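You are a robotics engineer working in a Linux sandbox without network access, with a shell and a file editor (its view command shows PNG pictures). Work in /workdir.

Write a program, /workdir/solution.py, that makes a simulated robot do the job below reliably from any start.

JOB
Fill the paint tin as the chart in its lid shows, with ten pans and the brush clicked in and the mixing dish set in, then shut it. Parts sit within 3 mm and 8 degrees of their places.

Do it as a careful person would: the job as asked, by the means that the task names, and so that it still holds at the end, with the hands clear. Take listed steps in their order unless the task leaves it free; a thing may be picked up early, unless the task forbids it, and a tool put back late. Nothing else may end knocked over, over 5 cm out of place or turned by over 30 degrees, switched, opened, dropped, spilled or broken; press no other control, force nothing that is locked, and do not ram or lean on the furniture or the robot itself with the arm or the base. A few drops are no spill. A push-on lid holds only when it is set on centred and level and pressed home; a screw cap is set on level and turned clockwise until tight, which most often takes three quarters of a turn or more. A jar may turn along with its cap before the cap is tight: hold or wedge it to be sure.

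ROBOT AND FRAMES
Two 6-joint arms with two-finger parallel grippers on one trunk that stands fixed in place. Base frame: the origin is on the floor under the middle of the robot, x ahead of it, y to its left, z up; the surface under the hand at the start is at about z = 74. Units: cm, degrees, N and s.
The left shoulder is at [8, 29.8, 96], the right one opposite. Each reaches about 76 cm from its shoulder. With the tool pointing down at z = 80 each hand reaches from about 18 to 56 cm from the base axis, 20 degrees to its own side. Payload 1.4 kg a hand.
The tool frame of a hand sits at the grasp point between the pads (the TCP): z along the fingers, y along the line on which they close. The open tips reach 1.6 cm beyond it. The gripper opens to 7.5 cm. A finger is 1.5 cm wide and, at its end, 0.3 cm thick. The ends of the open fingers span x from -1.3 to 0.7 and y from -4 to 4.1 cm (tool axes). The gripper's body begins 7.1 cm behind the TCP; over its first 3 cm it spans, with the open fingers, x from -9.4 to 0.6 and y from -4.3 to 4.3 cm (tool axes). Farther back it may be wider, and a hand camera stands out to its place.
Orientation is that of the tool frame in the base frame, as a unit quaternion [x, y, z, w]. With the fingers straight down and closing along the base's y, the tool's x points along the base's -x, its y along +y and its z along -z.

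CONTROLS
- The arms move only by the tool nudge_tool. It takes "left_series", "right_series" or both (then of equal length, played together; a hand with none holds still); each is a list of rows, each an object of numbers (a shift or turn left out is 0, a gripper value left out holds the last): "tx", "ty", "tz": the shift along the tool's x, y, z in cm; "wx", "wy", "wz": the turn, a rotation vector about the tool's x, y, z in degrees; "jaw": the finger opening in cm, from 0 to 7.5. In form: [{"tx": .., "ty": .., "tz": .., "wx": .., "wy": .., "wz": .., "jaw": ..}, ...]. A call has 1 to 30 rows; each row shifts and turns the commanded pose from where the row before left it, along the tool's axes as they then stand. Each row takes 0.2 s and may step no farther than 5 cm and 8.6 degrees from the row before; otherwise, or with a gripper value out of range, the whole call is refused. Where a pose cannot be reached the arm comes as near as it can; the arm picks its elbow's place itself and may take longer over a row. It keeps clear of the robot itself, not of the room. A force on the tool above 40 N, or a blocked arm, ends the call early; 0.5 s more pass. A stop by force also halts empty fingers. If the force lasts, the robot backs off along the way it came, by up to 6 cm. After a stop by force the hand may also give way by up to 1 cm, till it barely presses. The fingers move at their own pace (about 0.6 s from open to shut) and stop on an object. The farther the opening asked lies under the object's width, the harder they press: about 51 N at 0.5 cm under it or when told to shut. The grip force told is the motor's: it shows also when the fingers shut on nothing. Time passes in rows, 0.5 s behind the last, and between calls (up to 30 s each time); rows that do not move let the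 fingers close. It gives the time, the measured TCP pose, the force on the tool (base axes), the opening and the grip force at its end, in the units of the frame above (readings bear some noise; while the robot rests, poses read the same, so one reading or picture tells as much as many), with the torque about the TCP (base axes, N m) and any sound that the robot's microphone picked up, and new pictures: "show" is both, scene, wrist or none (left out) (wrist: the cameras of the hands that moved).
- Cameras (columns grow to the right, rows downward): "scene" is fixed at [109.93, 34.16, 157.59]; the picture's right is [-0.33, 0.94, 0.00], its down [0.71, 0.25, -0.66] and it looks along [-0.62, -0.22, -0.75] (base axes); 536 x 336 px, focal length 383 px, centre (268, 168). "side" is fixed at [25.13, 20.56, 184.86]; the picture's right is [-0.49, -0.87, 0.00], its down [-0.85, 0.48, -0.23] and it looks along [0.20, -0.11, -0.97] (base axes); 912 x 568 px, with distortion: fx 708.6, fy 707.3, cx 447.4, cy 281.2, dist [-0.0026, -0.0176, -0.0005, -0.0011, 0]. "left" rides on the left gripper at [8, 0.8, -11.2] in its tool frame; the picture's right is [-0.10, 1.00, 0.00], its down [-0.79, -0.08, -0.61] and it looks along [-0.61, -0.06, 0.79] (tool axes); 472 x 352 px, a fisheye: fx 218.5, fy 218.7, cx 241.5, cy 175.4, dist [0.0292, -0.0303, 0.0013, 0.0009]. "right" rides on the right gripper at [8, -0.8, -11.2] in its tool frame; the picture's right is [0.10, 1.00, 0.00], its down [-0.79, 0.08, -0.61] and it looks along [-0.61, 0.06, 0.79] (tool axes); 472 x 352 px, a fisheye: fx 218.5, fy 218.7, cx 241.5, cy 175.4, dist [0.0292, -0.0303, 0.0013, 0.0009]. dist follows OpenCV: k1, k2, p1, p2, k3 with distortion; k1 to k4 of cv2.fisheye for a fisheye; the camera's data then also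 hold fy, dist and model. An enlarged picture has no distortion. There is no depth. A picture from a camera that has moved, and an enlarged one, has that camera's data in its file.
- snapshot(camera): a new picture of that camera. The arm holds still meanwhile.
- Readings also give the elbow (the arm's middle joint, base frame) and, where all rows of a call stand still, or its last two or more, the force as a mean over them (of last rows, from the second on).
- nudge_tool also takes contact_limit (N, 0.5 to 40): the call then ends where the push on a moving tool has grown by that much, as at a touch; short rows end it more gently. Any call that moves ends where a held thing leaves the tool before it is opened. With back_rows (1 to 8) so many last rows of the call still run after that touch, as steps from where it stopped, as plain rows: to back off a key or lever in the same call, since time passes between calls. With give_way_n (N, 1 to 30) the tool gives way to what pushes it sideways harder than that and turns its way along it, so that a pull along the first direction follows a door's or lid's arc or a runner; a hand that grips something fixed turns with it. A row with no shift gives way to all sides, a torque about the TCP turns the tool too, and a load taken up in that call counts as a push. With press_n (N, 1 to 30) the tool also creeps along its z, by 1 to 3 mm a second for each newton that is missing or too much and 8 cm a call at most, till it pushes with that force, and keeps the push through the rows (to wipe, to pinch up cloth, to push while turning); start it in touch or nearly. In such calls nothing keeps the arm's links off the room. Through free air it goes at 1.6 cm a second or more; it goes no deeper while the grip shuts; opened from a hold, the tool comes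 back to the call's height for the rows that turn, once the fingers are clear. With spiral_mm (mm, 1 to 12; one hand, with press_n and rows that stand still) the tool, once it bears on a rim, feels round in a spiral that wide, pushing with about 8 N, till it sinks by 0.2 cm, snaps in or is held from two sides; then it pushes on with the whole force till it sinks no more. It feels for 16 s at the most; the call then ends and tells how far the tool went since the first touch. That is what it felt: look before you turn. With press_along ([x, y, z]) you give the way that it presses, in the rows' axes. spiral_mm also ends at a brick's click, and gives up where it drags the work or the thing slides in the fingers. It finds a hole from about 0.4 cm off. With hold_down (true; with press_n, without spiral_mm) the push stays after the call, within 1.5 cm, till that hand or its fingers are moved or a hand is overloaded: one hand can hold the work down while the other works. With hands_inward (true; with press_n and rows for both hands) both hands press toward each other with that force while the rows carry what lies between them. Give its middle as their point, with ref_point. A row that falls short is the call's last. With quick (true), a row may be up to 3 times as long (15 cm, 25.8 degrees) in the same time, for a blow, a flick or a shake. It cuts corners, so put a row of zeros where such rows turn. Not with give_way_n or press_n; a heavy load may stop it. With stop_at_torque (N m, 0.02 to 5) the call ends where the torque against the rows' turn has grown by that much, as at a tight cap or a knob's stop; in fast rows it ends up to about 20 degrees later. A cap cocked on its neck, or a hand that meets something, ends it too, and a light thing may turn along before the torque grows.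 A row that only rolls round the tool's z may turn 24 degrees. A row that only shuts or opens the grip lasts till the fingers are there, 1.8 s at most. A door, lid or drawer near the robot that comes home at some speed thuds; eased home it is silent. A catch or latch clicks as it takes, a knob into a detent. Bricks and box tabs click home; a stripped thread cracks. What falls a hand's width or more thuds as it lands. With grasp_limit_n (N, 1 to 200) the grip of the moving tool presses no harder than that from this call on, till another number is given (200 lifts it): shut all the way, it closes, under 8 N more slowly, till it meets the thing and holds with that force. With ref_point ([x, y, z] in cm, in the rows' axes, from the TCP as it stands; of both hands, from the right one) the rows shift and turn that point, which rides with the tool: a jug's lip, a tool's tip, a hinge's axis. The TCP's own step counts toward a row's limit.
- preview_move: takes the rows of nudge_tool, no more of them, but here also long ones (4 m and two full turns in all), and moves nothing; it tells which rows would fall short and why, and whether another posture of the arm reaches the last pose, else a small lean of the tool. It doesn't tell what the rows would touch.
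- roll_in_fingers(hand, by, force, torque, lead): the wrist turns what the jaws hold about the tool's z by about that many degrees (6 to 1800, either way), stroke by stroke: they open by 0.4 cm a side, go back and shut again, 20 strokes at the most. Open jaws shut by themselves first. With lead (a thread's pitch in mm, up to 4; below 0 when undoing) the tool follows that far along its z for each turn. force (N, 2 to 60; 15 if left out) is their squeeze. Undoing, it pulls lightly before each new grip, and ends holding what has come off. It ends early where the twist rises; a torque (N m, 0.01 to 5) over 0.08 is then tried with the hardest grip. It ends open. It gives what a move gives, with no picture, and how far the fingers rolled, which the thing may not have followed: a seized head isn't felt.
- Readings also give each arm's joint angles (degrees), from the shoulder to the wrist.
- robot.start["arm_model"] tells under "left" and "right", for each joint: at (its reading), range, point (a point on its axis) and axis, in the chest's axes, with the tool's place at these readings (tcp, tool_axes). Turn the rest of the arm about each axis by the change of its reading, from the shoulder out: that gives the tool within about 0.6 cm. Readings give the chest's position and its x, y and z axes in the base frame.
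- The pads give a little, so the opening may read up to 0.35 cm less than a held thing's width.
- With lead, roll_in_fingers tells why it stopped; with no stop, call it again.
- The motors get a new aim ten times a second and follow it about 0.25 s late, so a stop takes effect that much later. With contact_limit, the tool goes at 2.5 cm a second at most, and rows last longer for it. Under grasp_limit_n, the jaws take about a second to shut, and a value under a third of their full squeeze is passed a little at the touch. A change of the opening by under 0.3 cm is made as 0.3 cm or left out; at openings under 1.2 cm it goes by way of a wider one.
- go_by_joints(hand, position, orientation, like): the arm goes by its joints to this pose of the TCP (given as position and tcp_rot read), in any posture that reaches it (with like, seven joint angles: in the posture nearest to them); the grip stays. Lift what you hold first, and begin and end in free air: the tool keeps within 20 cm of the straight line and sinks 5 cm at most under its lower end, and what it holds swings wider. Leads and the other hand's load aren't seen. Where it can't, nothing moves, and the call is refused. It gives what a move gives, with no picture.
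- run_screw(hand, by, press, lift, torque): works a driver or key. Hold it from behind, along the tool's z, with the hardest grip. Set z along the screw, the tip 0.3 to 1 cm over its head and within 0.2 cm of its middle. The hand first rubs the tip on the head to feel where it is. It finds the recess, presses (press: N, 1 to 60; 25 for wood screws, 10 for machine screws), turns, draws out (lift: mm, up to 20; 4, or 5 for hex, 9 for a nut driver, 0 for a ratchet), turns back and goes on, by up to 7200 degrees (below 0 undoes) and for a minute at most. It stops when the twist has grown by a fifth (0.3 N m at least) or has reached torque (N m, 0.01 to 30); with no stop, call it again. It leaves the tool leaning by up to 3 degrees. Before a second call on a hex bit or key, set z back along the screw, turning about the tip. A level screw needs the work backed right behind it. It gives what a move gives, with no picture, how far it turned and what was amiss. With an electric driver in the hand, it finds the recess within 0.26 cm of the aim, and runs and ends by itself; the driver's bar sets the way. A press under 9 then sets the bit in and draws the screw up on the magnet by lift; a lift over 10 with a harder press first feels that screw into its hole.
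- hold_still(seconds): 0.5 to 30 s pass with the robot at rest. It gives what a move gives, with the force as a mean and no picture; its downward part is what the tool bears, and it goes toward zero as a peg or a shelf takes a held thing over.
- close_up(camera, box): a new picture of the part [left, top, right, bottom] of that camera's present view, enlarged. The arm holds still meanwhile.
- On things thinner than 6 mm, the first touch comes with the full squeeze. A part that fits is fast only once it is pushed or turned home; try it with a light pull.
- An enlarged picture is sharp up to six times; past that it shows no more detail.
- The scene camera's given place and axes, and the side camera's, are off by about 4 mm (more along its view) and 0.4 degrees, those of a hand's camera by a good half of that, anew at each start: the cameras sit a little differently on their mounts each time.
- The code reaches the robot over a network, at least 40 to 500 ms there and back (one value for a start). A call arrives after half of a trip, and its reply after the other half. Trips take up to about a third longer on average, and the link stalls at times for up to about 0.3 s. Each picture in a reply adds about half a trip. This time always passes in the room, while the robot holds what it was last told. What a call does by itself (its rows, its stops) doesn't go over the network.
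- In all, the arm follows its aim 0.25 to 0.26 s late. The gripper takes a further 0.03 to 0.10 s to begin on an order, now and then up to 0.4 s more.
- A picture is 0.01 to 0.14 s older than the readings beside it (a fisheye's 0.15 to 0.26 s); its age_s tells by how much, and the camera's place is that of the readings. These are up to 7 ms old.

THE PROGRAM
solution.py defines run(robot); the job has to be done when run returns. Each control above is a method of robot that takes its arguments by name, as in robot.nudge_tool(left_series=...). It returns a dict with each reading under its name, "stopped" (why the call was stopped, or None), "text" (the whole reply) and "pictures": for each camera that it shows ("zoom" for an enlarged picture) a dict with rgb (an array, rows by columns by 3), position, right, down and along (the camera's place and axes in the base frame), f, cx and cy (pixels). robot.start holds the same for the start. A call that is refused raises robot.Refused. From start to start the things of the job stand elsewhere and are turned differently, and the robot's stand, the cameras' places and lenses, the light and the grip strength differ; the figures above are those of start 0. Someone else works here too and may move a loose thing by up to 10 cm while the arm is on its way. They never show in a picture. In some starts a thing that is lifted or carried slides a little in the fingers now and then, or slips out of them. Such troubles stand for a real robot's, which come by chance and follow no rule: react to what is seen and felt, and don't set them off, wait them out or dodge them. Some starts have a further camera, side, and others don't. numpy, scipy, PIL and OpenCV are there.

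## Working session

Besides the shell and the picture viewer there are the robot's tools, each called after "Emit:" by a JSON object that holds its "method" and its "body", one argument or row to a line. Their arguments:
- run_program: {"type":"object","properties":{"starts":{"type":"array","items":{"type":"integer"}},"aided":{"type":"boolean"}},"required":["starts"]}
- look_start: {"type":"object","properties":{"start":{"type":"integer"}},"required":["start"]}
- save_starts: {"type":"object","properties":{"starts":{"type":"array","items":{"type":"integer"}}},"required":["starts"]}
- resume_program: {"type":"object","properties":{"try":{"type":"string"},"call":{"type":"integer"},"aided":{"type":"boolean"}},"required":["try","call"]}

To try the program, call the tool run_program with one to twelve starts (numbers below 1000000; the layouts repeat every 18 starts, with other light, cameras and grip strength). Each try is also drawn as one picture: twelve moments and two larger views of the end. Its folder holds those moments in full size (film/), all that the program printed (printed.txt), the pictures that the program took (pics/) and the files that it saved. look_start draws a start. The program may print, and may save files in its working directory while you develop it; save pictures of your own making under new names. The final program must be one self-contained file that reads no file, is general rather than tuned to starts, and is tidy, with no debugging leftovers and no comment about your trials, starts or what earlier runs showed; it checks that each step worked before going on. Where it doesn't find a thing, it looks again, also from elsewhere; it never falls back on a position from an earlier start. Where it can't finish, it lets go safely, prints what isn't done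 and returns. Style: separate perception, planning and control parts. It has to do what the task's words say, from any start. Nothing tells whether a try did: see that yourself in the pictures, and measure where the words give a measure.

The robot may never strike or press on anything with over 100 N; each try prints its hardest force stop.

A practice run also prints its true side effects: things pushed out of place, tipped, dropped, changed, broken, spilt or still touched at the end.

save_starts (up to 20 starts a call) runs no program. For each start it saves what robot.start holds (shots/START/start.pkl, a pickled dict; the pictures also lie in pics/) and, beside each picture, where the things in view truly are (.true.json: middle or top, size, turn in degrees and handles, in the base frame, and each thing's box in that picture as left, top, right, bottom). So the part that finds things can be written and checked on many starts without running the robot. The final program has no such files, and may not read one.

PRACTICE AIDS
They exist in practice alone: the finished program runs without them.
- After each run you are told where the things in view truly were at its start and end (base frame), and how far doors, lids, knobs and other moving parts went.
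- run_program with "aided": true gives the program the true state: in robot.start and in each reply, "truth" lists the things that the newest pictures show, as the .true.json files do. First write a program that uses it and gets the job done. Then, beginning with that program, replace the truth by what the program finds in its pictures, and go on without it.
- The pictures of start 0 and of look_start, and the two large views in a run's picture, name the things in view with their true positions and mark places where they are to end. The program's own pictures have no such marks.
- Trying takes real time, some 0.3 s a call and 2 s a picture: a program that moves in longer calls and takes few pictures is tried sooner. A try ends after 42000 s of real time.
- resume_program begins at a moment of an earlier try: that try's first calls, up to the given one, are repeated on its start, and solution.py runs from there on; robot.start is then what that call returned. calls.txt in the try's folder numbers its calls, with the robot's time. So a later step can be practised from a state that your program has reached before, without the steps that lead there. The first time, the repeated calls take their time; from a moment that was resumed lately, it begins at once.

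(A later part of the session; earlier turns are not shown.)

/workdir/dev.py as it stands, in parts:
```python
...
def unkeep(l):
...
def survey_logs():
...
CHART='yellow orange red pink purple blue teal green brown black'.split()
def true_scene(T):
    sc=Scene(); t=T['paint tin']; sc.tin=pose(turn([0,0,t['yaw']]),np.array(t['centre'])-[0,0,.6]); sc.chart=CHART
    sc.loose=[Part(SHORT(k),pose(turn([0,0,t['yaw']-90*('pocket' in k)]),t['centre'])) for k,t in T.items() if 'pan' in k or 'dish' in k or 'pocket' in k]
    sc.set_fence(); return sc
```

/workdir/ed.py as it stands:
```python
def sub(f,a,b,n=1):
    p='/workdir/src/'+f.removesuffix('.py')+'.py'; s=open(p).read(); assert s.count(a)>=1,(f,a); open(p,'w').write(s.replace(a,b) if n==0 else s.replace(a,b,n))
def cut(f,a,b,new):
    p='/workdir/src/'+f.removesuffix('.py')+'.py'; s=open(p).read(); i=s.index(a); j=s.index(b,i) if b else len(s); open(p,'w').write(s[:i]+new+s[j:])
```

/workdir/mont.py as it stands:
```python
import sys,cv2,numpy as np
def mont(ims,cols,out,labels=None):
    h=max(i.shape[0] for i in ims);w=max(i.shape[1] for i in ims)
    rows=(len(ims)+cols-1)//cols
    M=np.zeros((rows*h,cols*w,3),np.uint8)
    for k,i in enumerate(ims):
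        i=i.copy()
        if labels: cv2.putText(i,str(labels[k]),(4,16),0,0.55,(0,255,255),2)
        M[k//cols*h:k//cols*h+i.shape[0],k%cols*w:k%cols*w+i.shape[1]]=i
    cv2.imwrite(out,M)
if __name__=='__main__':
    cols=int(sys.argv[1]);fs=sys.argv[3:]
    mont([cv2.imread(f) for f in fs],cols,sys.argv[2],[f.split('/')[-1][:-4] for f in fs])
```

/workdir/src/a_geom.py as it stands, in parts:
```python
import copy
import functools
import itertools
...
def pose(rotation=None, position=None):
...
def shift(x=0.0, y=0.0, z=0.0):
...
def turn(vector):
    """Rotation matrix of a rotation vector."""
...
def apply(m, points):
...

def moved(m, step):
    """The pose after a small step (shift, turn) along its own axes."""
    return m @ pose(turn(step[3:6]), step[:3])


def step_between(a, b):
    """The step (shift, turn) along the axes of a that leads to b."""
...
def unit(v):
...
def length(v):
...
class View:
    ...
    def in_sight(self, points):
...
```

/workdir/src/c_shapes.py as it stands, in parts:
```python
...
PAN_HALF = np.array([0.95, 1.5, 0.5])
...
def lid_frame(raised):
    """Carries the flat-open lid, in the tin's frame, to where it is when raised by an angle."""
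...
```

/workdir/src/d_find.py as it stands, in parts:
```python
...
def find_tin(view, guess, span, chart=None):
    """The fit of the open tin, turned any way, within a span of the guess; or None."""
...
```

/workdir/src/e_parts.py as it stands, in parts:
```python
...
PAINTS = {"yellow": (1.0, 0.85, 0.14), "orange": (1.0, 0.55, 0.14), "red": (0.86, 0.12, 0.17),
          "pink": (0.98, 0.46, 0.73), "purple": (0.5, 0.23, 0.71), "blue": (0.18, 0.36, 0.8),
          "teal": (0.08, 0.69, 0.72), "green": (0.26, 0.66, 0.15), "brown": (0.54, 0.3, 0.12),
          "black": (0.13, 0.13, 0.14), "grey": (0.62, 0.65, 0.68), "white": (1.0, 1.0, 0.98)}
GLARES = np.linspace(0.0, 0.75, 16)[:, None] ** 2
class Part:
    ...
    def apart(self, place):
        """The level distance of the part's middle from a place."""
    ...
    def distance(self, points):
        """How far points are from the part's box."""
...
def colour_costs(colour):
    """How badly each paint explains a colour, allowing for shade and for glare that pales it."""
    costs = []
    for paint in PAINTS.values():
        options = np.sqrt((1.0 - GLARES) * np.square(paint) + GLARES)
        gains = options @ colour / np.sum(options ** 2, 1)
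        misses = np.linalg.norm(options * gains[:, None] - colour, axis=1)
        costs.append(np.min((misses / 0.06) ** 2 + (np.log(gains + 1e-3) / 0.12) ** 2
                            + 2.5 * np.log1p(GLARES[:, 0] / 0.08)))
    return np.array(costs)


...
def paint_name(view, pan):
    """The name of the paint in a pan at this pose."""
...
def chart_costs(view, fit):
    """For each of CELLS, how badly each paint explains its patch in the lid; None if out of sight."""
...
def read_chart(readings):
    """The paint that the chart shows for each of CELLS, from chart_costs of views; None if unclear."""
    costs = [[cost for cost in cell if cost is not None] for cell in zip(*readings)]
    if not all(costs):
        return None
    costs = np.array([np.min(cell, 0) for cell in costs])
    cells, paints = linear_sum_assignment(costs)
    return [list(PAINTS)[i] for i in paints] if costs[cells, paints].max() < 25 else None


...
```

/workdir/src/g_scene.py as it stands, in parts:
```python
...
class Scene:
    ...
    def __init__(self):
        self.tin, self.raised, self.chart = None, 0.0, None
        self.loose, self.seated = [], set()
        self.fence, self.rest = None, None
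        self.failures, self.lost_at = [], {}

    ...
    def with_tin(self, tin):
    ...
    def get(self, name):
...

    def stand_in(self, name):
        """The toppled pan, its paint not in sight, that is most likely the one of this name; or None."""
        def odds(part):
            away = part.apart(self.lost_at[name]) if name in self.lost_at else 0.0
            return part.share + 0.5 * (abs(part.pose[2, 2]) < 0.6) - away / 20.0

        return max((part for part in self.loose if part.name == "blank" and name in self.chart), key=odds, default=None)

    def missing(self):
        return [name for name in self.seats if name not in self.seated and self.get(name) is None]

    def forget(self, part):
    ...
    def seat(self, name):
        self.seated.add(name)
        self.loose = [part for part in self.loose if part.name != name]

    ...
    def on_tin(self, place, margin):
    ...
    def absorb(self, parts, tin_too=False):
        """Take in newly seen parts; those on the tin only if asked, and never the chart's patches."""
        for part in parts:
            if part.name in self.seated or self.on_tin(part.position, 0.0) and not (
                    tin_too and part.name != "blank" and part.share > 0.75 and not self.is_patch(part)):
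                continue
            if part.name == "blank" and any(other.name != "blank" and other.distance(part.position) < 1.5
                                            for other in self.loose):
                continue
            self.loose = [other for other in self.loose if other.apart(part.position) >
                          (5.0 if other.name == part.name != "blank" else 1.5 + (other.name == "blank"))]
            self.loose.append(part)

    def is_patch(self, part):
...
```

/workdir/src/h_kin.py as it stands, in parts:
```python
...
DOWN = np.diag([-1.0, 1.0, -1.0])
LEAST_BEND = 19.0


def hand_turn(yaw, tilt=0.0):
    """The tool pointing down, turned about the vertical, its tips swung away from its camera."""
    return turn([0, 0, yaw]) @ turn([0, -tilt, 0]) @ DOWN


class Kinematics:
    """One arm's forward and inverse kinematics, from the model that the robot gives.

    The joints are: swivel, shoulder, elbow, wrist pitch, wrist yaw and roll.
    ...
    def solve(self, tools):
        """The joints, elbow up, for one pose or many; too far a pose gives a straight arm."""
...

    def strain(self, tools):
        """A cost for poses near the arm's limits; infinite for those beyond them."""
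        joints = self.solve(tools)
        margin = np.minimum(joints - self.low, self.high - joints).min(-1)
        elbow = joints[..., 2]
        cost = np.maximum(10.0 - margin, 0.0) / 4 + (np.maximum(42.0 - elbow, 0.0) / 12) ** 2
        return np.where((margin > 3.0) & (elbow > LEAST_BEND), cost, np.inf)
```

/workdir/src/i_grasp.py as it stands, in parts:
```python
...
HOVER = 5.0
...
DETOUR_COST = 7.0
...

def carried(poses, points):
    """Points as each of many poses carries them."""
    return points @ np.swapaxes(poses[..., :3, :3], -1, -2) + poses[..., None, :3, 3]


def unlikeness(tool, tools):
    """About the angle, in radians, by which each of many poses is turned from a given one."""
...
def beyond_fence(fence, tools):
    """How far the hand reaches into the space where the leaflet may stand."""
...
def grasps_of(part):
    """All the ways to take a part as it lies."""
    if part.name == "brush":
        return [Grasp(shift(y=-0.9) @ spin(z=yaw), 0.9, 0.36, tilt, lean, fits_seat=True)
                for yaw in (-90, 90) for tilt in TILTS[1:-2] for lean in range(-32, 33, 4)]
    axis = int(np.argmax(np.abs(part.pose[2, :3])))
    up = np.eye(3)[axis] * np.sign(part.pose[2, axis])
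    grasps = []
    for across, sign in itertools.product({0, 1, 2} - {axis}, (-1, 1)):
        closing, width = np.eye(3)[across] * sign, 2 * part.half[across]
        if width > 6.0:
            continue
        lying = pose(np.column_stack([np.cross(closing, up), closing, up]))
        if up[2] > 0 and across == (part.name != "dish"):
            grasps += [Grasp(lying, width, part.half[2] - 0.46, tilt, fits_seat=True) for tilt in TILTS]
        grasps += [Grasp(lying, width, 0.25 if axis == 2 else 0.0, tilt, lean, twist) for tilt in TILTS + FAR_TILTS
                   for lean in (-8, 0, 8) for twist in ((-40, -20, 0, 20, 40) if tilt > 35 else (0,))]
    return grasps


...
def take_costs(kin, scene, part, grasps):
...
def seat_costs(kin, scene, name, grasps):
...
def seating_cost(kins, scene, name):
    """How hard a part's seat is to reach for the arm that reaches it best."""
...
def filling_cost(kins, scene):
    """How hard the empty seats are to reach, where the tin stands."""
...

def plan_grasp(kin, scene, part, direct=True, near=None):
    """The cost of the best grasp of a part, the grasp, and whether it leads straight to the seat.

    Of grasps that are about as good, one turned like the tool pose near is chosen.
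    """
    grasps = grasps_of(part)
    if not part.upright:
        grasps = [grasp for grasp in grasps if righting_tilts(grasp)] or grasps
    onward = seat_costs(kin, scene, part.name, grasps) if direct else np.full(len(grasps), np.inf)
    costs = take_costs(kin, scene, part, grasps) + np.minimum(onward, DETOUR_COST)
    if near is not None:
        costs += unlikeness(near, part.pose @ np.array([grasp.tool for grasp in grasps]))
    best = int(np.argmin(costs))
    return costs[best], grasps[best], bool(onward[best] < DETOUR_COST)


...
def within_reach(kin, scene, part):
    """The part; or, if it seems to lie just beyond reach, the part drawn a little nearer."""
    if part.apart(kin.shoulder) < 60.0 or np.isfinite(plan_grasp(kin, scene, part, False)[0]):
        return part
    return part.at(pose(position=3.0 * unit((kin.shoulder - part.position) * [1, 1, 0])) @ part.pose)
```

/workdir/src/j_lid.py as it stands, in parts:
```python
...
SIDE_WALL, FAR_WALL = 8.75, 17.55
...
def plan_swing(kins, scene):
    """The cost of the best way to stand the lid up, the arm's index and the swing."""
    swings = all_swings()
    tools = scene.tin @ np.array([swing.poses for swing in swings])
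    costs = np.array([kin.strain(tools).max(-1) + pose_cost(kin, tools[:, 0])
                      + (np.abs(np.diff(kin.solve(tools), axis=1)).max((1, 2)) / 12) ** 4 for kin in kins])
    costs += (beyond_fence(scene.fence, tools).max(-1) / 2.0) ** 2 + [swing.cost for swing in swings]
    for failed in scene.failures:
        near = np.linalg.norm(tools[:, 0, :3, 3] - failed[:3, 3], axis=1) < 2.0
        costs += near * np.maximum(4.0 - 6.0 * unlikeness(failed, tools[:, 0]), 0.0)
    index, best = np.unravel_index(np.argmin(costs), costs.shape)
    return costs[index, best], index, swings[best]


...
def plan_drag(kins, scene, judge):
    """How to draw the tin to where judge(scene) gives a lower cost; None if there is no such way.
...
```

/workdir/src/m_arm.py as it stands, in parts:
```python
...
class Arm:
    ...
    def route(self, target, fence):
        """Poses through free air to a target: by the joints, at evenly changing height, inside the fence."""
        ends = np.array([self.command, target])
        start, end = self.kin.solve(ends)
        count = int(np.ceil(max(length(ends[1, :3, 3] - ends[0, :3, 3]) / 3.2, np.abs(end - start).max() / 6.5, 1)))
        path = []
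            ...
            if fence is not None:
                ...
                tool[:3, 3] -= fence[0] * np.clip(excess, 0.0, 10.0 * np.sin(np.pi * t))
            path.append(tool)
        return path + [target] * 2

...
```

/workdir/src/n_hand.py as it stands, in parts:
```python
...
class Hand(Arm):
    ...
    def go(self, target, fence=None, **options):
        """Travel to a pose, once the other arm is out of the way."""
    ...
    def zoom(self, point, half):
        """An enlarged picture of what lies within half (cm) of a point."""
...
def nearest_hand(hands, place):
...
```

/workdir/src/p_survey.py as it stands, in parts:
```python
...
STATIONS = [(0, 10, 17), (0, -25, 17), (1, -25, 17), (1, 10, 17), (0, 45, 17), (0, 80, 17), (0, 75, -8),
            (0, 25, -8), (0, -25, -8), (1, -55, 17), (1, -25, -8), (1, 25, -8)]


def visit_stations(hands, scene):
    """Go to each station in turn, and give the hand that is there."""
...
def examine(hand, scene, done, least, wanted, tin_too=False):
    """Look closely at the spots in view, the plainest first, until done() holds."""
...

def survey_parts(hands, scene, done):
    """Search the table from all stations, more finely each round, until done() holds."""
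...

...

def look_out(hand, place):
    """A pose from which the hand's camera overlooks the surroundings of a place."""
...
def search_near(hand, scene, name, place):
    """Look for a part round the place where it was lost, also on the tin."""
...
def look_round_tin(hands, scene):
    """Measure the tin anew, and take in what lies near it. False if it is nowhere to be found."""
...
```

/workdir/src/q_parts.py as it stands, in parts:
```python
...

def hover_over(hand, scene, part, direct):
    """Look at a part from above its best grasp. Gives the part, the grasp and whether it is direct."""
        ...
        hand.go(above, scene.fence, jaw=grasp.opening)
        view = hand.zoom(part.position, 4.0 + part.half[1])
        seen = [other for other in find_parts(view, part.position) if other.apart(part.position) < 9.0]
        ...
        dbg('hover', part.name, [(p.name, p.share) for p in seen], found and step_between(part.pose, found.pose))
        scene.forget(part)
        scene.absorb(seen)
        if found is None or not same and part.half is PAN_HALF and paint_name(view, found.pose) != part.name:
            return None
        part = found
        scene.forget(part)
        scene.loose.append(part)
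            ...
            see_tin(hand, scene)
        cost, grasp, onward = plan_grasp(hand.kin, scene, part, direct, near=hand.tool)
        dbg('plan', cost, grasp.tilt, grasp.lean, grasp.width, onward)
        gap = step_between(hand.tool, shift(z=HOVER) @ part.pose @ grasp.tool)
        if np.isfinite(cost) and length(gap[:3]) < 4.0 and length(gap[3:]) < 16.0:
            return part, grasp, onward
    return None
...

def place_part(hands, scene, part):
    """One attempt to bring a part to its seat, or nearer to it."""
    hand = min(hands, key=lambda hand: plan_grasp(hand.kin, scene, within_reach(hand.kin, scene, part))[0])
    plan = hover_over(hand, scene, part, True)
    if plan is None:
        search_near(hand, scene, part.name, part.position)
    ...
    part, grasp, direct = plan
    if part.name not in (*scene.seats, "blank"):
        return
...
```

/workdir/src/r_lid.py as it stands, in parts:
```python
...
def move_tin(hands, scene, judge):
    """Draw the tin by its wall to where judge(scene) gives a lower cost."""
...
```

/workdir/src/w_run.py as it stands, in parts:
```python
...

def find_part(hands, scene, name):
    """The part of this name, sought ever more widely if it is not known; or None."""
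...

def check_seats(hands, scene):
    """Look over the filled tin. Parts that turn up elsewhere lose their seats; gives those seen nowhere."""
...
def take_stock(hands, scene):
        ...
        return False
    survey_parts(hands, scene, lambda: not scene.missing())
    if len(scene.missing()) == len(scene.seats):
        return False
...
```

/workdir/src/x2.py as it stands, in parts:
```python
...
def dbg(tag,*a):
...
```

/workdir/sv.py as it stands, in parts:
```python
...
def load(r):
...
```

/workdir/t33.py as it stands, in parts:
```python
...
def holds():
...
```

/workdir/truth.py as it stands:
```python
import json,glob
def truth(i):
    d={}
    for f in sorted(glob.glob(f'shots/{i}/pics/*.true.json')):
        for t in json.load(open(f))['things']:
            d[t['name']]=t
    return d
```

```bash
cd /workdir && cat > p1.py <<'E'
from ed import *
sub('src/h_kin.py','''LEAST_BEND = 19.0

''','''LEAST_BEND = 19.0

# The upper front corner of the plate that carries the arms, from the left shoulder's swivel axis.
PLATE_CORNER = np.array([10.0, 13.4, -10.0])

# Balls (x, y, z, radius) in the tool's frame round the fingers, the gripper, the camera and its line of sight.
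HAND_BALLS = np.array([[x, y, z, radius] for x, z, radius in ((-1.2, -2.0, 1.2), (-1.4, -8.6, 2.5), (-7.4, -8.6, 2.5))
                       for y in (-2.3, 2.3)]
                      + [[-4.4, 0.0, -14.0, 3.5], [9.5, 0.0, -13.5, 2.5], [3.0, 0.0, -3.5, 0.0], [5.5, 0.0, -7.0, 0.0]])

''')
sub('src/h_kin.py','''    def strain(self, tools):
        """A cost for poses near the arm's limits; infinite for those beyond them."""
        joints = self.solve(tools)
        margin = np.minimum(joints - self.low, self.high - joints).min(-1)
        elbow = joints[..., 2]
        cost = np.maximum(10.0 - margin, 0.0) / 4 + (np.maximum(42.0 - elbow, 0.0) / 12) ** 2
        return np.where((margin > 3.0) & (elbow > LEAST_BEND), cost, np.inf)''','''    def off_plate(self, points):
        """How far points are from the plate that carries the arms, and from the space under it."""
        return np.linalg.norm(np.maximum(np.abs(points) - np.abs(self.shoulder) - PLATE_CORNER, 0.0), axis=-1)

    def clearance(self, tools):
        """How far the hand keeps from the plate."""
        return (self.off_plate(carried(tools, HAND_BALLS[:, :3])) - HAND_BALLS[:, 3]).min(-1)

    def strain(self, tools):
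        """A cost for poses near the arm's limits or near the plate; infinite for those beyond them."""
        joints, clearance = self.solve(tools), self.clearance(tools)
        margin = np.minimum(joints - self.low, self.high - joints).min(-1)
        elbow = joints[..., 2]
        cost = (np.maximum(10.0 - margin, 0.0) / 4 + (np.maximum(42.0 - elbow, 0.0) / 12) ** 2
                + np.maximum(3.0 - clearance, 0.0) ** 2)
        return np.where((margin > 3.0) & (elbow > LEAST_BEND) & (clearance > 0.3), cost, np.inf)''')
sub('src/i_grasp.py','''def carried(poses, points):
    """Points as each of many poses carries them."""
    return points @ np.swapaxes(poses[..., :3, :3], -1, -2) + poses[..., None, :3, 3]


''','')
sub('src/a_geom.py','''def moved(m, step):''','''def carried(poses, points):
    """Points as each of many poses carries them."""
    return points @ np.swapaxes(poses[..., :3, :3], -1, -2) + poses[..., None, :3, 3]


def moved(m, step):''')
sub('src/i_grasp.py','''for lean in (-8, 0, 8) for twist in ((-40, -20, 0, 20, 40) if tilt > 35 else (0,))]''','''for lean in (-8, 0, 8) for twist in (-40, -20, 0, 20, 40)]''')
sub('src/m_arm.py','''by the joints, at evenly changing height, inside the fence."""''','''by the joints, at evenly changing height, round fence and plate."""''')
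sub('src/m_arm.py','''            path.append(tool)
''','''            outward = unit((tool[:3, 3] - self.kin.shoulder) * [1, 1, 0])
            wanted = min(3.5, self.kin.clearance(ends).min() + 8.0 * np.sin(np.pi * t))
            options = np.array([pose(position=outward * away) @ tool for away in np.arange(0.0, 15.0, 0.5)])
            path.append(options[np.argmax(self.kin.clearance(options) >= wanted)])
''')
sub('src/j_lid.py','''    costs += (beyond_fence(scene.fence, tools).max(-1) / 2.0) ** 2 + [swing.cost for swing in swings]
''','''    costs += (beyond_fence(scene.fence, tools).max(-1) / 2.0) ** 2 + [swing.cost for swing in swings]
    corners = carried(scene.tin @ lid_frame(15.0), np.array([[x, FAR_WALL, 0.0] for x in (-SIDE_WALL, 0.0, SIDE_WALL)]))
    costs += 3.0 * max(2.5 - kins[0].off_plate(corners).min(), 0.0) ** 2
''')
E
python3 p1.py; cat t21.py; cat t24.py | head -40
```

```text
from dev import *
import time
st=pickle.load(open('shots/3/start.pkl','rb'))
K={h:Kinematics(st,h) for h in('left','right')}
for s in range(18):
    sc=true_scene(truth(s)); out=f'{s:2d} fence {heading(sc.fence[0]):.0f} {sc.fence[1]:.1f} |'; t0=time.time(); nd=0
    for n in sc.seats:
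        p=sc.get(n); (c,g,d),h=min(((plan_grasp(k,sc,p),h) for h,k in K.items()),key=lambda r:r[0][0])
        if d and c<4: nd+=1; continue
        out+=f' {n}:{h[0]}{"D" if d else "S"}{c:.0f}/t{g.tilt}l{g.lean:.0f}'
        if not d and np.isfinite(c):
            P=plan_set_downs(K[h],K.values(),sc,n,[g.tool])
            if P: q=p.at(P[0][0]); r=min((plan_grasp(k,sc,q) for k in K.values()),key=lambda r:r[0]); out+=f'>{r[0]:.0f}{"" if r[2] else "!!"}'
            else: out+='>none'
    print(out,nd,round(time.time()-t0))
from sv import *
import time
L=load(25); rng=np.random.default_rng(0); bad=[]; t0=time.time(); n=0
for i,T,r in pickle.load(open('v/tin25.pkl','rb')):
    v=unkeep(L[i])
    for far in(0,0,1):
        g=pose(position=rng.normal(0,1.3,3)+far*10*unit(rng.normal(0,1,3)*[1,1,0]))@moved(T,np.r_[0,0,0,rng.normal(0,3,2),rng.normal(0,3+far*10)])
        f=track_tin(v,g,0,CHART); n+=1
        if f is None or length(step_between(T,f.pose)[:3])>.12: bad.append((i,far,f and (round(f.share,2),step_between(T,f.pose).round(2))))
print(n,time.time()-t0,bad)Traceback (most recent call last):
  File "/workdir/p1.py", line 2, in <module>
    sub('src/h_kin.py','''LEAST_BEND = 19.0
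    ~~~^^^^^^^^^^^^^^^^^^^^^^^^^^^^^^^^^^^^
    
    
    ...<9 lines>...
    
    
    ''')
    ^^^^
  File "/workdir/ed.py", line 2, in sub
    p='/workdir/src/'+f.removesuffix('.py')+'.py'; s=open(p).read(); assert s.count(a)>=1,(f,a); open(p,'w').write(s.replace(a,b) if n==0 else s.replace(a,b,n))
                                                     ~~~~^^^
FileNotFoundError: [Errno 2] No such file or directory: '/workdir/src/src/h_kin.py'
```

```bash
cd /workdir && sed -i "s|'src/|'|" p1.py && python3 p1.py && python3 t21.py
```

```text
 0 fence -5 70.3 | orange:rS8/t32l0>0 brown:lS11/t43l8>0 dish:lS10/t38l8>0 9 3
 1 fence 45 68.9 | red:lD9/t-18l0 teal:lS8/t32l0>0 10 2
 2 fence -5 70.3 | green:lS9/t43l0>0 11 2
 3 fence -1 65.4 | red:lS8/t25l0>0 orange:rD5/t38l0 brown:rS8/t32l0>0 teal:rS8/t25l0>0 brush:lD6/t-18l16 7 3
 4 fence -3 69.5 | orange:rS7/t4l0>2 brown:rS8/t25l0>0 teal:rS9/t43l0>0 dish:lS9/t-3l-8>0 8 3
 5 fence -1 64.9 | teal:rS8/t32l0>0 11 2
 6 fence 2 67.9 | orange:rS9/t38l0>0 11 2
 7 fence 4 73.1 | red:lS9/t43l0>0 purple:lS8/t25l0>0 10 3
 8 fence 3 78.3 | orange:rS12/t48l0>1 brown:rS8/t32l0>2 dish:lS11/t43l0>0 brush:lD9/t18l-24 8 3
 9 fence 3 71.1 | blue:lD5/t38l0 teal:rS7/t18l0>3 brown:rS8/t25l0>1 9 3
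10 fence -2 64.6 | brush:lD4/t-10l16 11 2
11 fence 2 71.9 | yellow:lS9/t43l0>0 orange:rS10/t38l8>0 black:lS9/t38l0>0 9 3
12 fence 5 69.0 | orange:rS8/t25l0>0 brown:rS9/t43l0>1 10 3
13 fence 1 71.7 | orange:rS8/t32l0>1 teal:lS10/t43l-8>0 dish:lS10/t38l0>0 9 3
14 fence -0 68.5 | orange:rS9/t38l0>1 brown:rS9/t32l0>1 teal:rS8/t32l0>1 blue:rS7/t4l0>1 dish:lS9/t32l8>0 7 3
15 fence 5 70.1 | orange:rS7/t18l0>1 brown:lS10/t43l8>0 teal:rS9/t43l0>1 9 3
16 fence -6 62.5 | orange:rS8/t25l0>0 11 2
17 fence 2 71.7 | orange:rS7/t4l0>1 brown:rS10/t43l0>1 teal:rS8/t32l0>1 9 3
```

```bash
cd /workdir && cat > p2.py <<'E'
from ed import *
cut('h_kin','HAND_BALLS = np','\n\ndef hand_turn','''HAND_BALLS = np.array([[x, y, z, radius] for x, z, radius in ((-1.2, -2.0, 1.2), (-1.4, -8.6, 2.5), (-7.4, -8.6, 2.5))
                       for y in (-2.3, 2.3)] + [[-4.4, 0.0, -14.0, 3.5], [9.5, 0.0, -13.5, 2.5]]
                      + [[0.72 * back, 0.0, -back, 0.0] for back in (4.0, 7.0, 9.5)])
''')
E
python3 p2.py; sed -n 5,26p src/h_kin.py; cat > t49.py <<'E'
from dev import *
st=pickle.load(open('shots/1/start.pkl','rb'))
K={h:Kinematics(st,h) for h in('left','right')}
sc=true_scene(truth(1)); k=K['left']
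for n in ('red','green'):
  p=sc.get(n); G=grasps_of(p); c=take_costs(k,sc,p,G); o=seat_costs(k,sc,n,G); tot=c+np.minimum(o,DETOUR_COST)
  for i in np.argsort(tot)[:7]:
    g=G[i]; T=p.pose@g.tool; print(n,tot[i].round(1),c[i].round(1),g.tilt,g.lean,g.width,round(g.opening,1),g.fits_seat,k.clearance(np.array([T,shift(z=5)@T])),k.solve(T).round(),apply(T,[8,0,-11.2]).round(1))
for n in sc.seats: print(n,seating_cost(K.values(),sc,n).round(1),end=' ')
print(plan_swing(list(K.values()),sc)[0])
sc.seated=set(sc.seats); sc.loose=[]
pl=plan_drag(list(K.values()),sc,lambda s:plan_swing(list(K.values()),s)[0]); print(pl[0],pl[1][:3,3],step_between(sc.tin,pl[2]),pl[2][:3,3],plan_swing(list(K.values()),sc.with_tin(pl[2]))[0])
E
time python3 t49.py
```

```text
MOVING_JOINTS = [0, 1, 3, 4, 5, 6]
SQUARE_POSTURE = np.array([0.0, 0.0, 90.0, 90.0, 90.0, 0.0])
DOWN = np.diag([-1.0, 1.0, -1.0])
LEAST_BEND = 19.0

# The upper front corner of the plate that carries the arms, from the left shoulder's swivel axis.
PLATE_CORNER = np.array([10.0, 13.4, -10.0])

# Balls (x, y, z, radius) in the tool's frame round the fingers, the gripper, the camera and its line of sight.
HAND_BALLS = np.array([[x, y, z, radius] for x, z, radius in ((-1.2, -2.0, 1.2), (-1.4, -8.6, 2.5), (-7.4, -8.6, 2.5))
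                       for y in (-2.3, 2.3)] + [[-4.4, 0.0, -14.0, 3.5], [9.5, 0.0, -13.5, 2.5]]
                      + [[0.72 * back, 0.0, -back, 0.0] for back in (4.0, 7.0, 9.5)])


def hand_turn(yaw, tilt=0.0):
    """The tool pointing down, turned about the vertical, its tips swung away from its camera."""
    return turn([0, 0, yaw]) @ turn([0, -tilt, 0]) @ DOWN


class Kinematics:
    """One arm's forward and inverse kinematics, from the model that the robot gives.

red 8.6 7.7 -18 0.0 3.0 4.7 True [0.403 0.424] [-58.  26. 135.  35.  97. -22.] [ 8.  43.5 90.1]
red 9.2 7.5 -26 0.0 3.0 4.7 True [0.607 0.607] [-57.  33. 128.  43.  99. -20.] [ 9.7 44.7 90.5]
red 10.6 3.6 -26 8 1.9 3.6 False [1.973 1.973] [-89.  33. 129.  43.  81.  36.] [14.2 45.4 90.5]
red 10.8 3.8 -26 0 1.9 3.6 False [1.44 1.72] [-93.  31. 133.  38.  77.  29.] [12.4 44.2 90.3]
red 11.3 4.3 -18 8 1.9 3.6 False [1.177 1.733] [-86.  27. 135.  38.  85.  39.] [15.3 43.7 90. ]
red 11.6 4.6 -26 -8 3.0 5.4 False [1.983 1.983] [-69.  36. 124.  48.  89. -16.] [ 8.4 45.4 90.6]
red 11.7 4.7 -26 8 1.9 4.2 False [1.637 2.289] [-81.  35. 125.  47.  86.  25.] [13.9 44.4 90.5]
green 0.4 0.3 -3 0.0 3.0 4.7 True [2.482 5.497] [-71.  23. 132.  28.  91. -13.] [ 8.2 45.6 88.5]
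green 0.8 0.4 -10 0.0 3.0 4.7 True [3.941 6.527] [-70.  29. 125.  36.  92. -12.] [ 9.1 46.9 89.4]
green 1.6 1.6 4 0.0 3.0 4.7 True [1.212 4.489] [-72.  17. 139.  20.  89. -14.] [ 7.5 44.3 87.5]
green 1.9 1.0 -18 0.0 3.0 4.7 True [5.624 7.397] [-69.  36. 116.  45.  94. -11.] [10.1 48.5 90.1]
green 3.4 1.8 -26 0.0 3.0 4.7 True [7.267 7.985] [-69.  43. 108.  54.  95. -10.] [11.1 50.2 90.5]
green 7.0 0.0 4 0 1.9 3.6 False [4.385 5.67 ] [-81.  15. 143.  20.  94.  67.] [19.8 47.2 87.3]
green 7.0 0.0 11 0 1.9 3.6 False [3.786 5.204] [-76.  13. 145.  19. 100.  71.] [20.9 46.5 86.2]
yellow 0.1 orange 0.1 red 0.0 pink 0.0 purple 0.0 blue 0.0 teal 0.0 green 0.0 brown 0.0 black 0.0 dish 0.0 brush 0.0 20.75289402450712
0 [-4.559 -5.75   2.179] [  0.412  -2.491   0.      0.      0.    -28.   ] [33.253 25.23  74.8  ] 1.8574037317869494
real	0m3.334s
user	0m3.365s
sys	0m0.148s
```

```bash
cd /workdir && cat > p3.py <<'E'
from ed import *
sub('h_kin','+ np.maximum(3.0 - clearance, 0.0) ** 2)','+ 1.6 * np.maximum(3.0 - clearance, 0.0) ** 2)')
sub('e_parts','''        costs.append(np.min((misses / 0.06) ** 2 + (np.log(gains + 1e-3) / 0.12) ** 2
                            + 2.5 * np.log1p(GLARES[:, 0] / 0.08)))''','''        shades = np.log(gains + 1e-3) / np.where(gains < 1.0, 0.2, 0.1)
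        costs.append(np.min((misses / 0.06) ** 2 + shades ** 2 + 2.5 * np.log1p(GLARES[:, 0] / 0.08)))''')
# scene
sub('g_scene','self.failures, self.lost_at = [], {}','self.failures, self.lost_at, self.searches = [], {}, collections.Counter()')
sub('a_geom','import copy\n','import collections\nimport copy\n')
cut('g_scene','    def stand_in(self, name):','    def missing(self):','''    def stand_in(self, name, within=np.inf):
        """The toppled pan, its paint not in sight, that is most likely the one of this name; or None.

        With within, it has to lie so near to where that pan was lost.
        """
        def away(part):
            return part.apart(self.lost_at[name]) if name in self.lost_at else 100.0

        blanks = [part for part in self.loose if part.name == "blank" and name in self.chart and away(part) < within
                  and part.position @ self.fence[0] < self.fence[1] + 5.0]
        return max(blanks, key=lambda part: part.share + 0.5 * (abs(part.pose[2, 2]) < 0.6) - away(part) / 20.0,
                   default=None)

''')
sub('g_scene','self.loose = [part for part in self.loose if part.name != name]','self.loose = [part for part in self.loose if part.name != name or not self.on_tin(part.position, 1.0)]')
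sub('g_scene','''            if part.name in self.seated or self.on_tin(part.position, 0.0) and not (
                    tin_too and part.name != "blank" and part.share > 0.75 and not self.is_patch(part)):
                continue''','''            if self.on_tin(part.position, 0.0) and (not tin_too or part.name in (*self.seated, "blank")
                                                    or part.share < 0.75 or self.is_patch(part)):
                continue''')
# survey
sub('p_survey','''(0, 25, -8), (0, -25, -8), (1, -55, 17), (1, -25, -8), (1, 25, -8)]
''','''(0, 25, -8), (0, -25, -8), (1, -55, 17), (1, -25, -8), (1, 25, -8), (1, 50, 17), (1, 80, 4)]

# Ever finer surveys: the least strength of a spot, how often it may be looked at, the number of stations.
SURVEYS = [(5.0, 1, 5), (2.3, 2, len(STATIONS)), (1.6, 2, len(STATIONS))]
''')
cut('p_survey','def survey_parts(','def look_out(','''def survey_parts(hands, scene, survey, done):
    """Search the table from station after station, until done() holds."""
    least, tries, stations = survey
    checked = []

    def wanted(place):
        in_reach = min(length((place - hand.kin.shoulder)[:2]) for hand in hands) < 73.0 and place[0] > 5.0
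        return (in_reach and length((place - hand.tool[:3, 3])[:2]) < 42.0
                and all(part.distance(place) > 2.0 for part in scene.loose if part.name != "blank")
                and sum(length(place - other) < 2.5 for other in checked) < tries)

    for hand in itertools.islice(visit_stations(hands, scene), stations):
        checked += examine(hand, scene, done, least, wanted)
        if done():
            break


''')
# parts
cut('q_parts','def hover_over(hand','        view = hand.zoom(part.position, 4.0','''def best_hand(hands, scene, part):
    return min(hands, key=lambda hand: plan_grasp(hand.kin, scene, within_reach(hand.kin, scene, part))[0])


def hover_over(hand, scene, part):
    """Look at a part from above its best grasp. Gives the part, the grasp and whether it is direct; or None."""
    cost, grasp, _ = plan_grasp(hand.kin, scene, within_reach(hand.kin, scene, part))
    for _ in range(4):
        scene.forget(part)
        if not np.isfinite(cost):
            break
        planned = within_reach(hand.kin, scene, part).pose @ grasp.tool
        if not hand.go(shift(z=HOVER) @ planned, scene.fence, jaw=grasp.opening):
            scene.failures.append(planned)
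''')
sub('q_parts','''        scene.forget(part)
        scene.absorb(seen)
        if found is None or not same and part.half is PAN_HALF and paint_name(view, found.pose) != part.name:
            return None
''','''        scene.absorb(seen)
        if found is None or not same and part.half is PAN_HALF and paint_name(view, found.pose) != part.name:
            scene.failures.append(planned)
            break
''')
sub('q_parts','''plan_grasp(hand.kin, scene, part, direct, near=hand.tool)''','''plan_grasp(hand.kin, scene, within_reach(hand.kin, scene, part), near=hand.tool)''')
sub('q_parts','''        if np.isfinite(cost) and length(gap[:3]) < 4.0 and length(gap[3:]) < 16.0:
''','''        if np.isfinite(hand.kin.strain(part.pose @ grasp.tool)) and length(gap[:3]) < 4.0 and length(gap[3:]) < 16.0:
''')
sub('q_parts','''def place_part(hands, scene, part):
    """One attempt to bring a part to its seat, or nearer to it."""
    hand = min(hands, key=lambda hand: plan_grasp(hand.kin, scene, within_reach(hand.kin, scene, part))[0])
    plan = hover_over(hand, scene, part, True)
''','''def place_part(hands, scene, part, name):
    """One attempt to bring the part that is wanted, or one that may be it, to its seat or nearer to it."""
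    hand = best_hand(hands, scene, part)
    plan = hover_over(hand, scene, part)
''')
sub('q_parts','''    if part.name not in (*scene.seats, "blank"):''','''    if part.name not in (name, "blank"):''')
sub('q_parts','''    scene.forget(part)
    if part.name == "brush" and''','''    scene.forget(part)
    scene.searches[part.name] = 0
    if part.name == "brush" and''')
sub('i_grasp','''def plan_grasp(kin, scene, part, direct=True, near=None):''','''def plan_grasp(kin, scene, part, near=None):''')
sub('i_grasp','''seat_costs(kin, scene, part.name, grasps) if direct else np.full(len(grasps), np.inf)''','''seat_costs(kin, scene, part.name, grasps)''')
sub('i_grasp','''plan_grasp(kin, scene, part, False)[0]''','''plan_grasp(kin, scene, part)[0]''')
cut('w_run','def find_part(','def check_seats(','''def search_round_tin(hands, scene, name):
    look_round_tin(hands, scene)
    if scene.get(name) is None:
        search_near(nearest_hand(hands, scene.tin[:3, 3]), scene, name, scene.tin[:3, 3])


def look_closer(hands, scene, name):
    """Read the paint of the loose pans from close by, the spare ones first, until one has this name."""
    pans = [part for part in scene.loose if part.name in PAINTS and name in scene.chart]
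    names = [part.name for part in pans] + list(scene.seated)
    for part in sorted(pans, key=lambda part: part.name in scene.chart and names.count(part.name) == 1):
        hand = best_hand(hands, scene, part)
        if hover_over(hand, scene, part) is None and scene.get(name) is None:
            search_near(hand, scene, part.name, part.position)
        if scene.get(name) is not None:
            break


def find_part(hands, scene, name, or_stand_in=False):
    """The part of this name, sought ever more widely if it is not known; or None."""
    while scene.get(name) is None:
        made = scene.searches[name]
        stand_in = scene.stand_in(name, 12.0 if made < 3 else np.inf) if or_stand_in else None
        if stand_in is not None or made == 2 + len(SURVEYS):
            return stand_in
        scene.searches[name] += 1
        dbg('SEARCH', name, made)
        if made < 2:
            (search_round_tin, look_closer)[made](hands, scene, name)
        else:
            survey_parts(hands, scene, SURVEYS[made - 2], lambda: scene.get(name) is not None)
    return scene.get(name)


def fill_seat(hands, scene, name):
    """Keep at one part until it is in its seat, or is nowhere to be found."""
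    kins = [hand.kin for hand in hands]
    for attempt in range(10):
        part = None if name in scene.seated else find_part(hands, scene, name, True)
        if part is None:
            return
        dbg('PART', name, attempt, part.name, part.position)
        if seating_cost(kins, scene, name) > DETOUR_COST - 1.0:
            move_tin(hands, scene, lambda scene: filling_cost(kins, scene))
        place_part(hands, scene, part, name)


''')
sub('w_run','''    survey_parts(hands, scene, lambda: not scene.missing())
    if len''','''    for survey in SURVEYS:
        survey_parts(hands, scene, survey, lambda: not scene.missing())
        if len(scene.missing()) <= 2:
            break
    if len''')
E
python3 p3.py; cat t45.py; python3 t45.py; python3 t49.py | head -3
```

```text
from t44 import *
N=list(PAINTS); rows=[]
for k in S:
    for s in S[k]:
        c=colour_costs(s['paint']/white(s)); t=c[N.index(s['name'])]; o=np.delete(c,N.index(s['name'])); rows.append((o.min()-t,t,s['name'],[n for n in N if n!=s['name']][o.argmin()],k,s['kind'][0],s['i']))
rows.sort(); print(len(rows),'own cost p50/p97',np.percentile([r[1] for r in rows],[50,97]).round(1))
for r in rows[:14]: print('%.1f %.1f %s~%s %s %s%d'%r)
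for kind in('hover','far'):
  for n in('black','grey'): print(kind,n,np.percentile([(s['paint']/white(s)).mean() for k in S for s in S[k] if s['name']==n and s['kind']==kind],[0,50,90,100]).round(2))
569 own cost p50/p97 [0.9 4.6]
-48.3 50.1 white~blue 029_start8 f11
-16.1 16.7 yellow~grey 029_start15 h76
-4.5 5.1 grey~white 032_start1 f51
-3.7 4.7 grey~white 032_start1 f143
-2.4 4.1 black~grey 032_start1 f50
-1.0 5.3 brown~orange 032_start1 f164
-0.5 3.2 black~grey 012_start34 f8
-0.1 2.6 grey~white 011_start26 f1
0.2 2.3 grey~white 011_start22 f7
0.2 2.3 grey~white 011_start22 f1
0.3 3.2 black~grey 012_start34 f7
0.3 4.8 brown~orange 032_start1 f28
0.4 2.7 grey~white 011_start25 f6
0.7 1.8 grey~white 033_start1 f14
hover black [0.07 0.1  0.12 0.2 ]
hover grey [0.51 0.62 0.64 0.65]
far black [0.11 0.25 0.34 0.55]
far grey [0.61 0.65 0.76 0.87]
red 11.3 4.3 -26 8 1.9 3.6 False [1.973 1.973] [-89.  33. 129.  43.  81.  36.] [14.2 45.4 90.5]
red 12.0 5.0 -26 0 1.9 3.6 False [1.44 1.72] [-93.  31. 133.  38.  77.  29.] [12.4 44.2 90.3]
red 12.2 5.2 -26 -8 3.0 5.4 False [1.983 1.983] [-69.  36. 124.  48.  89. -16.] [ 8.4 45.4 90.6]
```

```bash
cd /workdir && cat > t50.py <<'E'
from dev import *
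N=list(PAINTS)
def rep(tag,view,fit):
    c=chart_costs(view,fit)
    if any(x is None for x in c): print(tag,'partly'); return False
    c=np.array(c); own=np.array([c[i,N.index(n)] for i,n in enumerate(CHART)])
    best=own.sum(); m=[]
    for i,n in enumerate(CHART):
        d=c.copy(); d[i,N.index(n)]=1e3; a,b=linear_sum_assignment(d); m.append((d[a,b].sum()-best,n,N[b[i]]))
    print(tag,'max own %.1f'%own.max(),CHART[own.argmax()],'margin %.1f %s~%s'%min(m)); return True
for s,L,T in survey_logs():
    T={t['name']:t for t in T} if isinstance(T,list) else T
    t=T['paint tin']; g=pose(turn([0,0,t['yaw']]),np.array(t['centre'])-[0,0,.6])
    for l in L:
        v=unkeep(l)
        if l.get('tag')=='survey' and v.in_sight(apply(g,[[0,12,0],[0,0,0]])).all():
            f=find_tin(v,g,5.0,None)
            if f is not None and rep(s,v,f): break
for d in sorted(glob.glob('runs/0[23]*/log.pkl')):
    try: L=pickle.load(open(d,'rb'))[:8]
    except Exception: continue
    for l in L:
        if isinstance(l,dict) and any(n.startswith('tin (') for n in l.get('notes',[])):
            v=unkeep(l); s=int(d.split('start')[1].split('/')[0]); t=truth(s%18)['paint tin']; g=pose(turn([0,0,t['yaw']]),np.array(t['centre'])-[0,0,.6])
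            f=find_tin(v,g,8.0,None)
            if f is not None: rep(d[5:-8],v,f)
            break
E
time python3 t50.py 2>&1 | tail -45
```

```text
18 partly
18 partly
18 max own 2.8 pink margin 11.5 purple~grey
19 partly
20 max own 1.3 teal margin 21.9 purple~grey
21 max own 2.6 pink margin 13.7 purple~grey
22 max own 3.4 orange margin 10.4 purple~grey
23 max own 1.7 pink margin 19.1 purple~grey
24 partly
24 partly
24 max own 3.0 pink margin 13.8 purple~grey
25 max own 2.1 green margin 17.0 black~grey
26 max own 1.5 green margin 22.1 purple~grey
28 partly
28 max own 1.2 green margin 28.4 brown~grey
29 max own 2.3 blue margin 20.5 purple~grey
30 max own 1.0 green margin 23.0 purple~grey
31 max own 1.1 green margin 21.5 purple~grey
33 max own 3.2 pink margin 13.1 purple~grey
34 max own 3.2 pink margin 8.5 purple~grey
35 max own 2.6 purple margin 11.2 purple~grey
025_start2 max own 2.2 red margin 20.2 black~grey
027_start0 max own 0.8 yellow margin 27.2 purple~grey
027_start17 partly
027_start2 max own 2.2 purple margin 20.5 black~grey
027_start9 max own 2.0 blue margin 18.3 black~grey
028_start0 max own 1.2 yellow margin 28.0 purple~grey
028_start17 max own 1.3 blue margin 25.0 purple~grey
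028_start9 max own 2.0 green margin 18.2 black~grey
029_start0 max own 1.1 yellow margin 27.5 purple~grey
029_start15 max own 1.8 blue margin 26.6 purple~grey
029_start8 max own 2.0 blue margin 21.0 brown~grey
030_start0 max own 1.1 yellow margin 27.5 purple~grey
030_start15 max own 1.7 blue margin 27.0 orange~yellow
031_start0 max own 0.8 yellow margin 27.7 purple~grey
031_start15 max own 1.7 blue margin 27.2 purple~grey
031_start2 max own 2.4 red margin 20.1 black~grey
032_start3 max own 1.8 brown margin 18.0 purple~grey
032_start4 max own 1.4 green margin 22.4 purple~grey
032_start5 max own 1.4 pink margin 22.6 purple~grey
real	0m9.133s
user	0m7.120s
sys	0m1.882s
```

```bash
cd /workdir && python3 - <<'E'
from ed import *
sub('e_parts','costs[cells, paints].max() < 25 else','costs[cells, paints].max() < 6 + 3 * len(readings) else')
E
python3 sm.py 32 | cut -c1-700; cat lg.py | head -20; grep -n "PART brush" runs/032_start[345]/dbg.txt; grep -h -E "sunk|on clips" runs/032_start4/dbg.txt | tail -22 | cut -c1-150
```

```text
032_start1 | [317 MISSING (yellow orange) ([0.72 0.7  0.  ] 69.53)] pin@6242 .s pur@6320 .s [6402 FORCE] blu@6426 .sFp tea@6499 .sRp gre@6569 .sp bro@6632 .s bla@6738 .D.s dis@6793 .s bru@7051 .sssssssD.ss [7055 FILLED (yellow is not in its place orange is not in its plac] ora@10100 .sp [10235 FILLED (yellow is not in its place red is not in its place) ] [13371 FILLED (yellow is not in its place red is not in its place) ] | e(ret / rcount)
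Not done: yellow is not in its place; red is not in its place; the lid is left open.
032_start3 | pur@97 .s pin@142 .s red@262 ..sp ora@375 .D.s yel@428 .s bla@518 .sp bro@667 .D.sp gre@729 .s tea@891 .D.sss blu@953 .s dis@1027 .s bru@1127 .sssss open@1139 lid=100.50 standing@1183R down@1202 down@1223p | The tin is filled and shut.
032_start4 | pur@176 .sss pin@255 .sB red@366 .sBp ora@505 .D.ss yel@563 .s bla@612 .s bro@809 .D.spBp gre@858 .s tea@1006 .D.s blu@1189 .ssspBpBpB! blu@1280 .ss dis@1491 .D.ND.ND.s bru@1725 .sssssssD.ss open@1736 lid=79.70 standing@1766 down@1785 down@1805p | The tin is filled and shut.
032_start5 | pur@101 .sp pin@150 .s red@209 .s ora@275 .s yel@318 .s bla@374 .sp bro@486 .sss gre@532 .s tea@657 .D..s blu@730 .ss dis@793 .s bru@863 .sss open@871 [901 FORCE] lid=0.00 open@918F [946 FORCE] lid=0.00 open@964F [drag@967] lid=94.60 standing@1022 down@1040 down@1059p | The tin is filled and shut.
import sys,re,glob
# usage: lg.py RUN[_startS] [t0 t1] [-x pattern to drop] [-g pattern to keep]
a=sys.argv[1:]; drop=keep=None
if '-x' in a: i=a.index('-x'); drop=a[i+1]; del a[i:i+2]
if '-g' in a: i=a.index('-g'); keep=a[i+1]; del a[i:i+2]
r=a[0].split('_'); t0,t1=(int(a[1]),int(a[2])) if len(a)>2 else (0,1e9)
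for d in sorted(glob.glob('/workdir/runs/%03d_start%s'%(int(r[0]),r[1] if len(r)>1 else '*'))):
    print('==',d[14:]); last=None
    for l in (open(d+'/dbg.txt') if glob.glob(d+'/dbg.txt') else open(d+'/printed.txt')):
        l=re.sub(r'\[ ','[',re.sub(r' +',' ',l.rstrip())); m=re.match(r'(\d+)\|\d+\|-?\d+ (\S+ ?\S*)',l)
        if m and not t0<=int(m[1])<=t1: continue
        if drop and re.search(drop,l) or keep and m and not re.search(keep,l): continue
        if m and m[2]==last and 'STOP' in l: continue
        last=m and m[2]; print(l[:170])
runs/032_start3/dbg.txt:411:1027|695|212 PART brush 0 brush [64.25 50.8  76.72]
runs/032_start4/dbg.txt:586:1491|959|282 PART brush 0 brush [63.52 42.62 76.71]
runs/032_start4/dbg.txt:653:1646|1060|319 PART brush 1 brush [48.74 24.35 75.6 ]
runs/032_start5/dbg.txt:349:793|559|172 PART brush 0 brush [63.78 40.06 76.09]
492|316|103 sunk 0.13 0.19 [-4.   1.8  3.9] ()
549|353|114 sunk 0.04 0.15 [-7.6  3.   2.7] ()
599|386|125 sunk 0.02 -0.01 [-4.8  1.4  2.9] ()
745|476|148 sunk 0.10 0.33 [-5.9  2.7  4.7] ()
845|543|165 sunk 0.08 0.16 [-9.   2.8  2. ] ()
992|631|186 sunk 0.07 0.14 [-4.   2.   3.4] ()
1045|666|197 sunk 0.20 0.40 [-7.8  1.9  2.3] ()
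1076|685|204 sunk 0.11 0.39 [-2.3  2.   4. ] ()
1104|701|209 sunk 0.07 0.25 [-7.6  1.6  2.5] ()
1254|808|243 sunk 0.19 0.38 [-1.9 -0.1  2.8] ()
1269|819|248 sunk 0.08 0.15 [-6.1  1.8  2.1] ()
1483|952|280 sunk 0.08 0.10 [-5.3  2.6  2.2] ()
1529|980|290 sunk 0.22 1.03 [-8.6  3.8  5.2] ()
1539|987|293 sunk 0.16 0.97 [-8.1  2.4  5.3] ()
1559|1000|298 sunk 0.21 1.05 [-7.5  2.2  5.9] ()
1571|1010|303 sunk 0.17 0.92 [-7.8  2.3  6.1] ()
1586|1021|308 sunk 0.10 0.91 [-8.   2.9  5.5] ()
1604|1033|313 sunk 0.21 1.02 [-8.   3.   6.5] ()
1619|1044|318 sunk 0.25 1.02 [-3.8  1.3  6.1] ()
1699|1092|330 sunk 0.27 0.79 [ 7.7 -3.3  7.4] ()
1714|1103|335 on clips 0.09 0.23
1714|1103|335 sunk 0.16 0.12 [-8.7  3.2  3. ] ()
```

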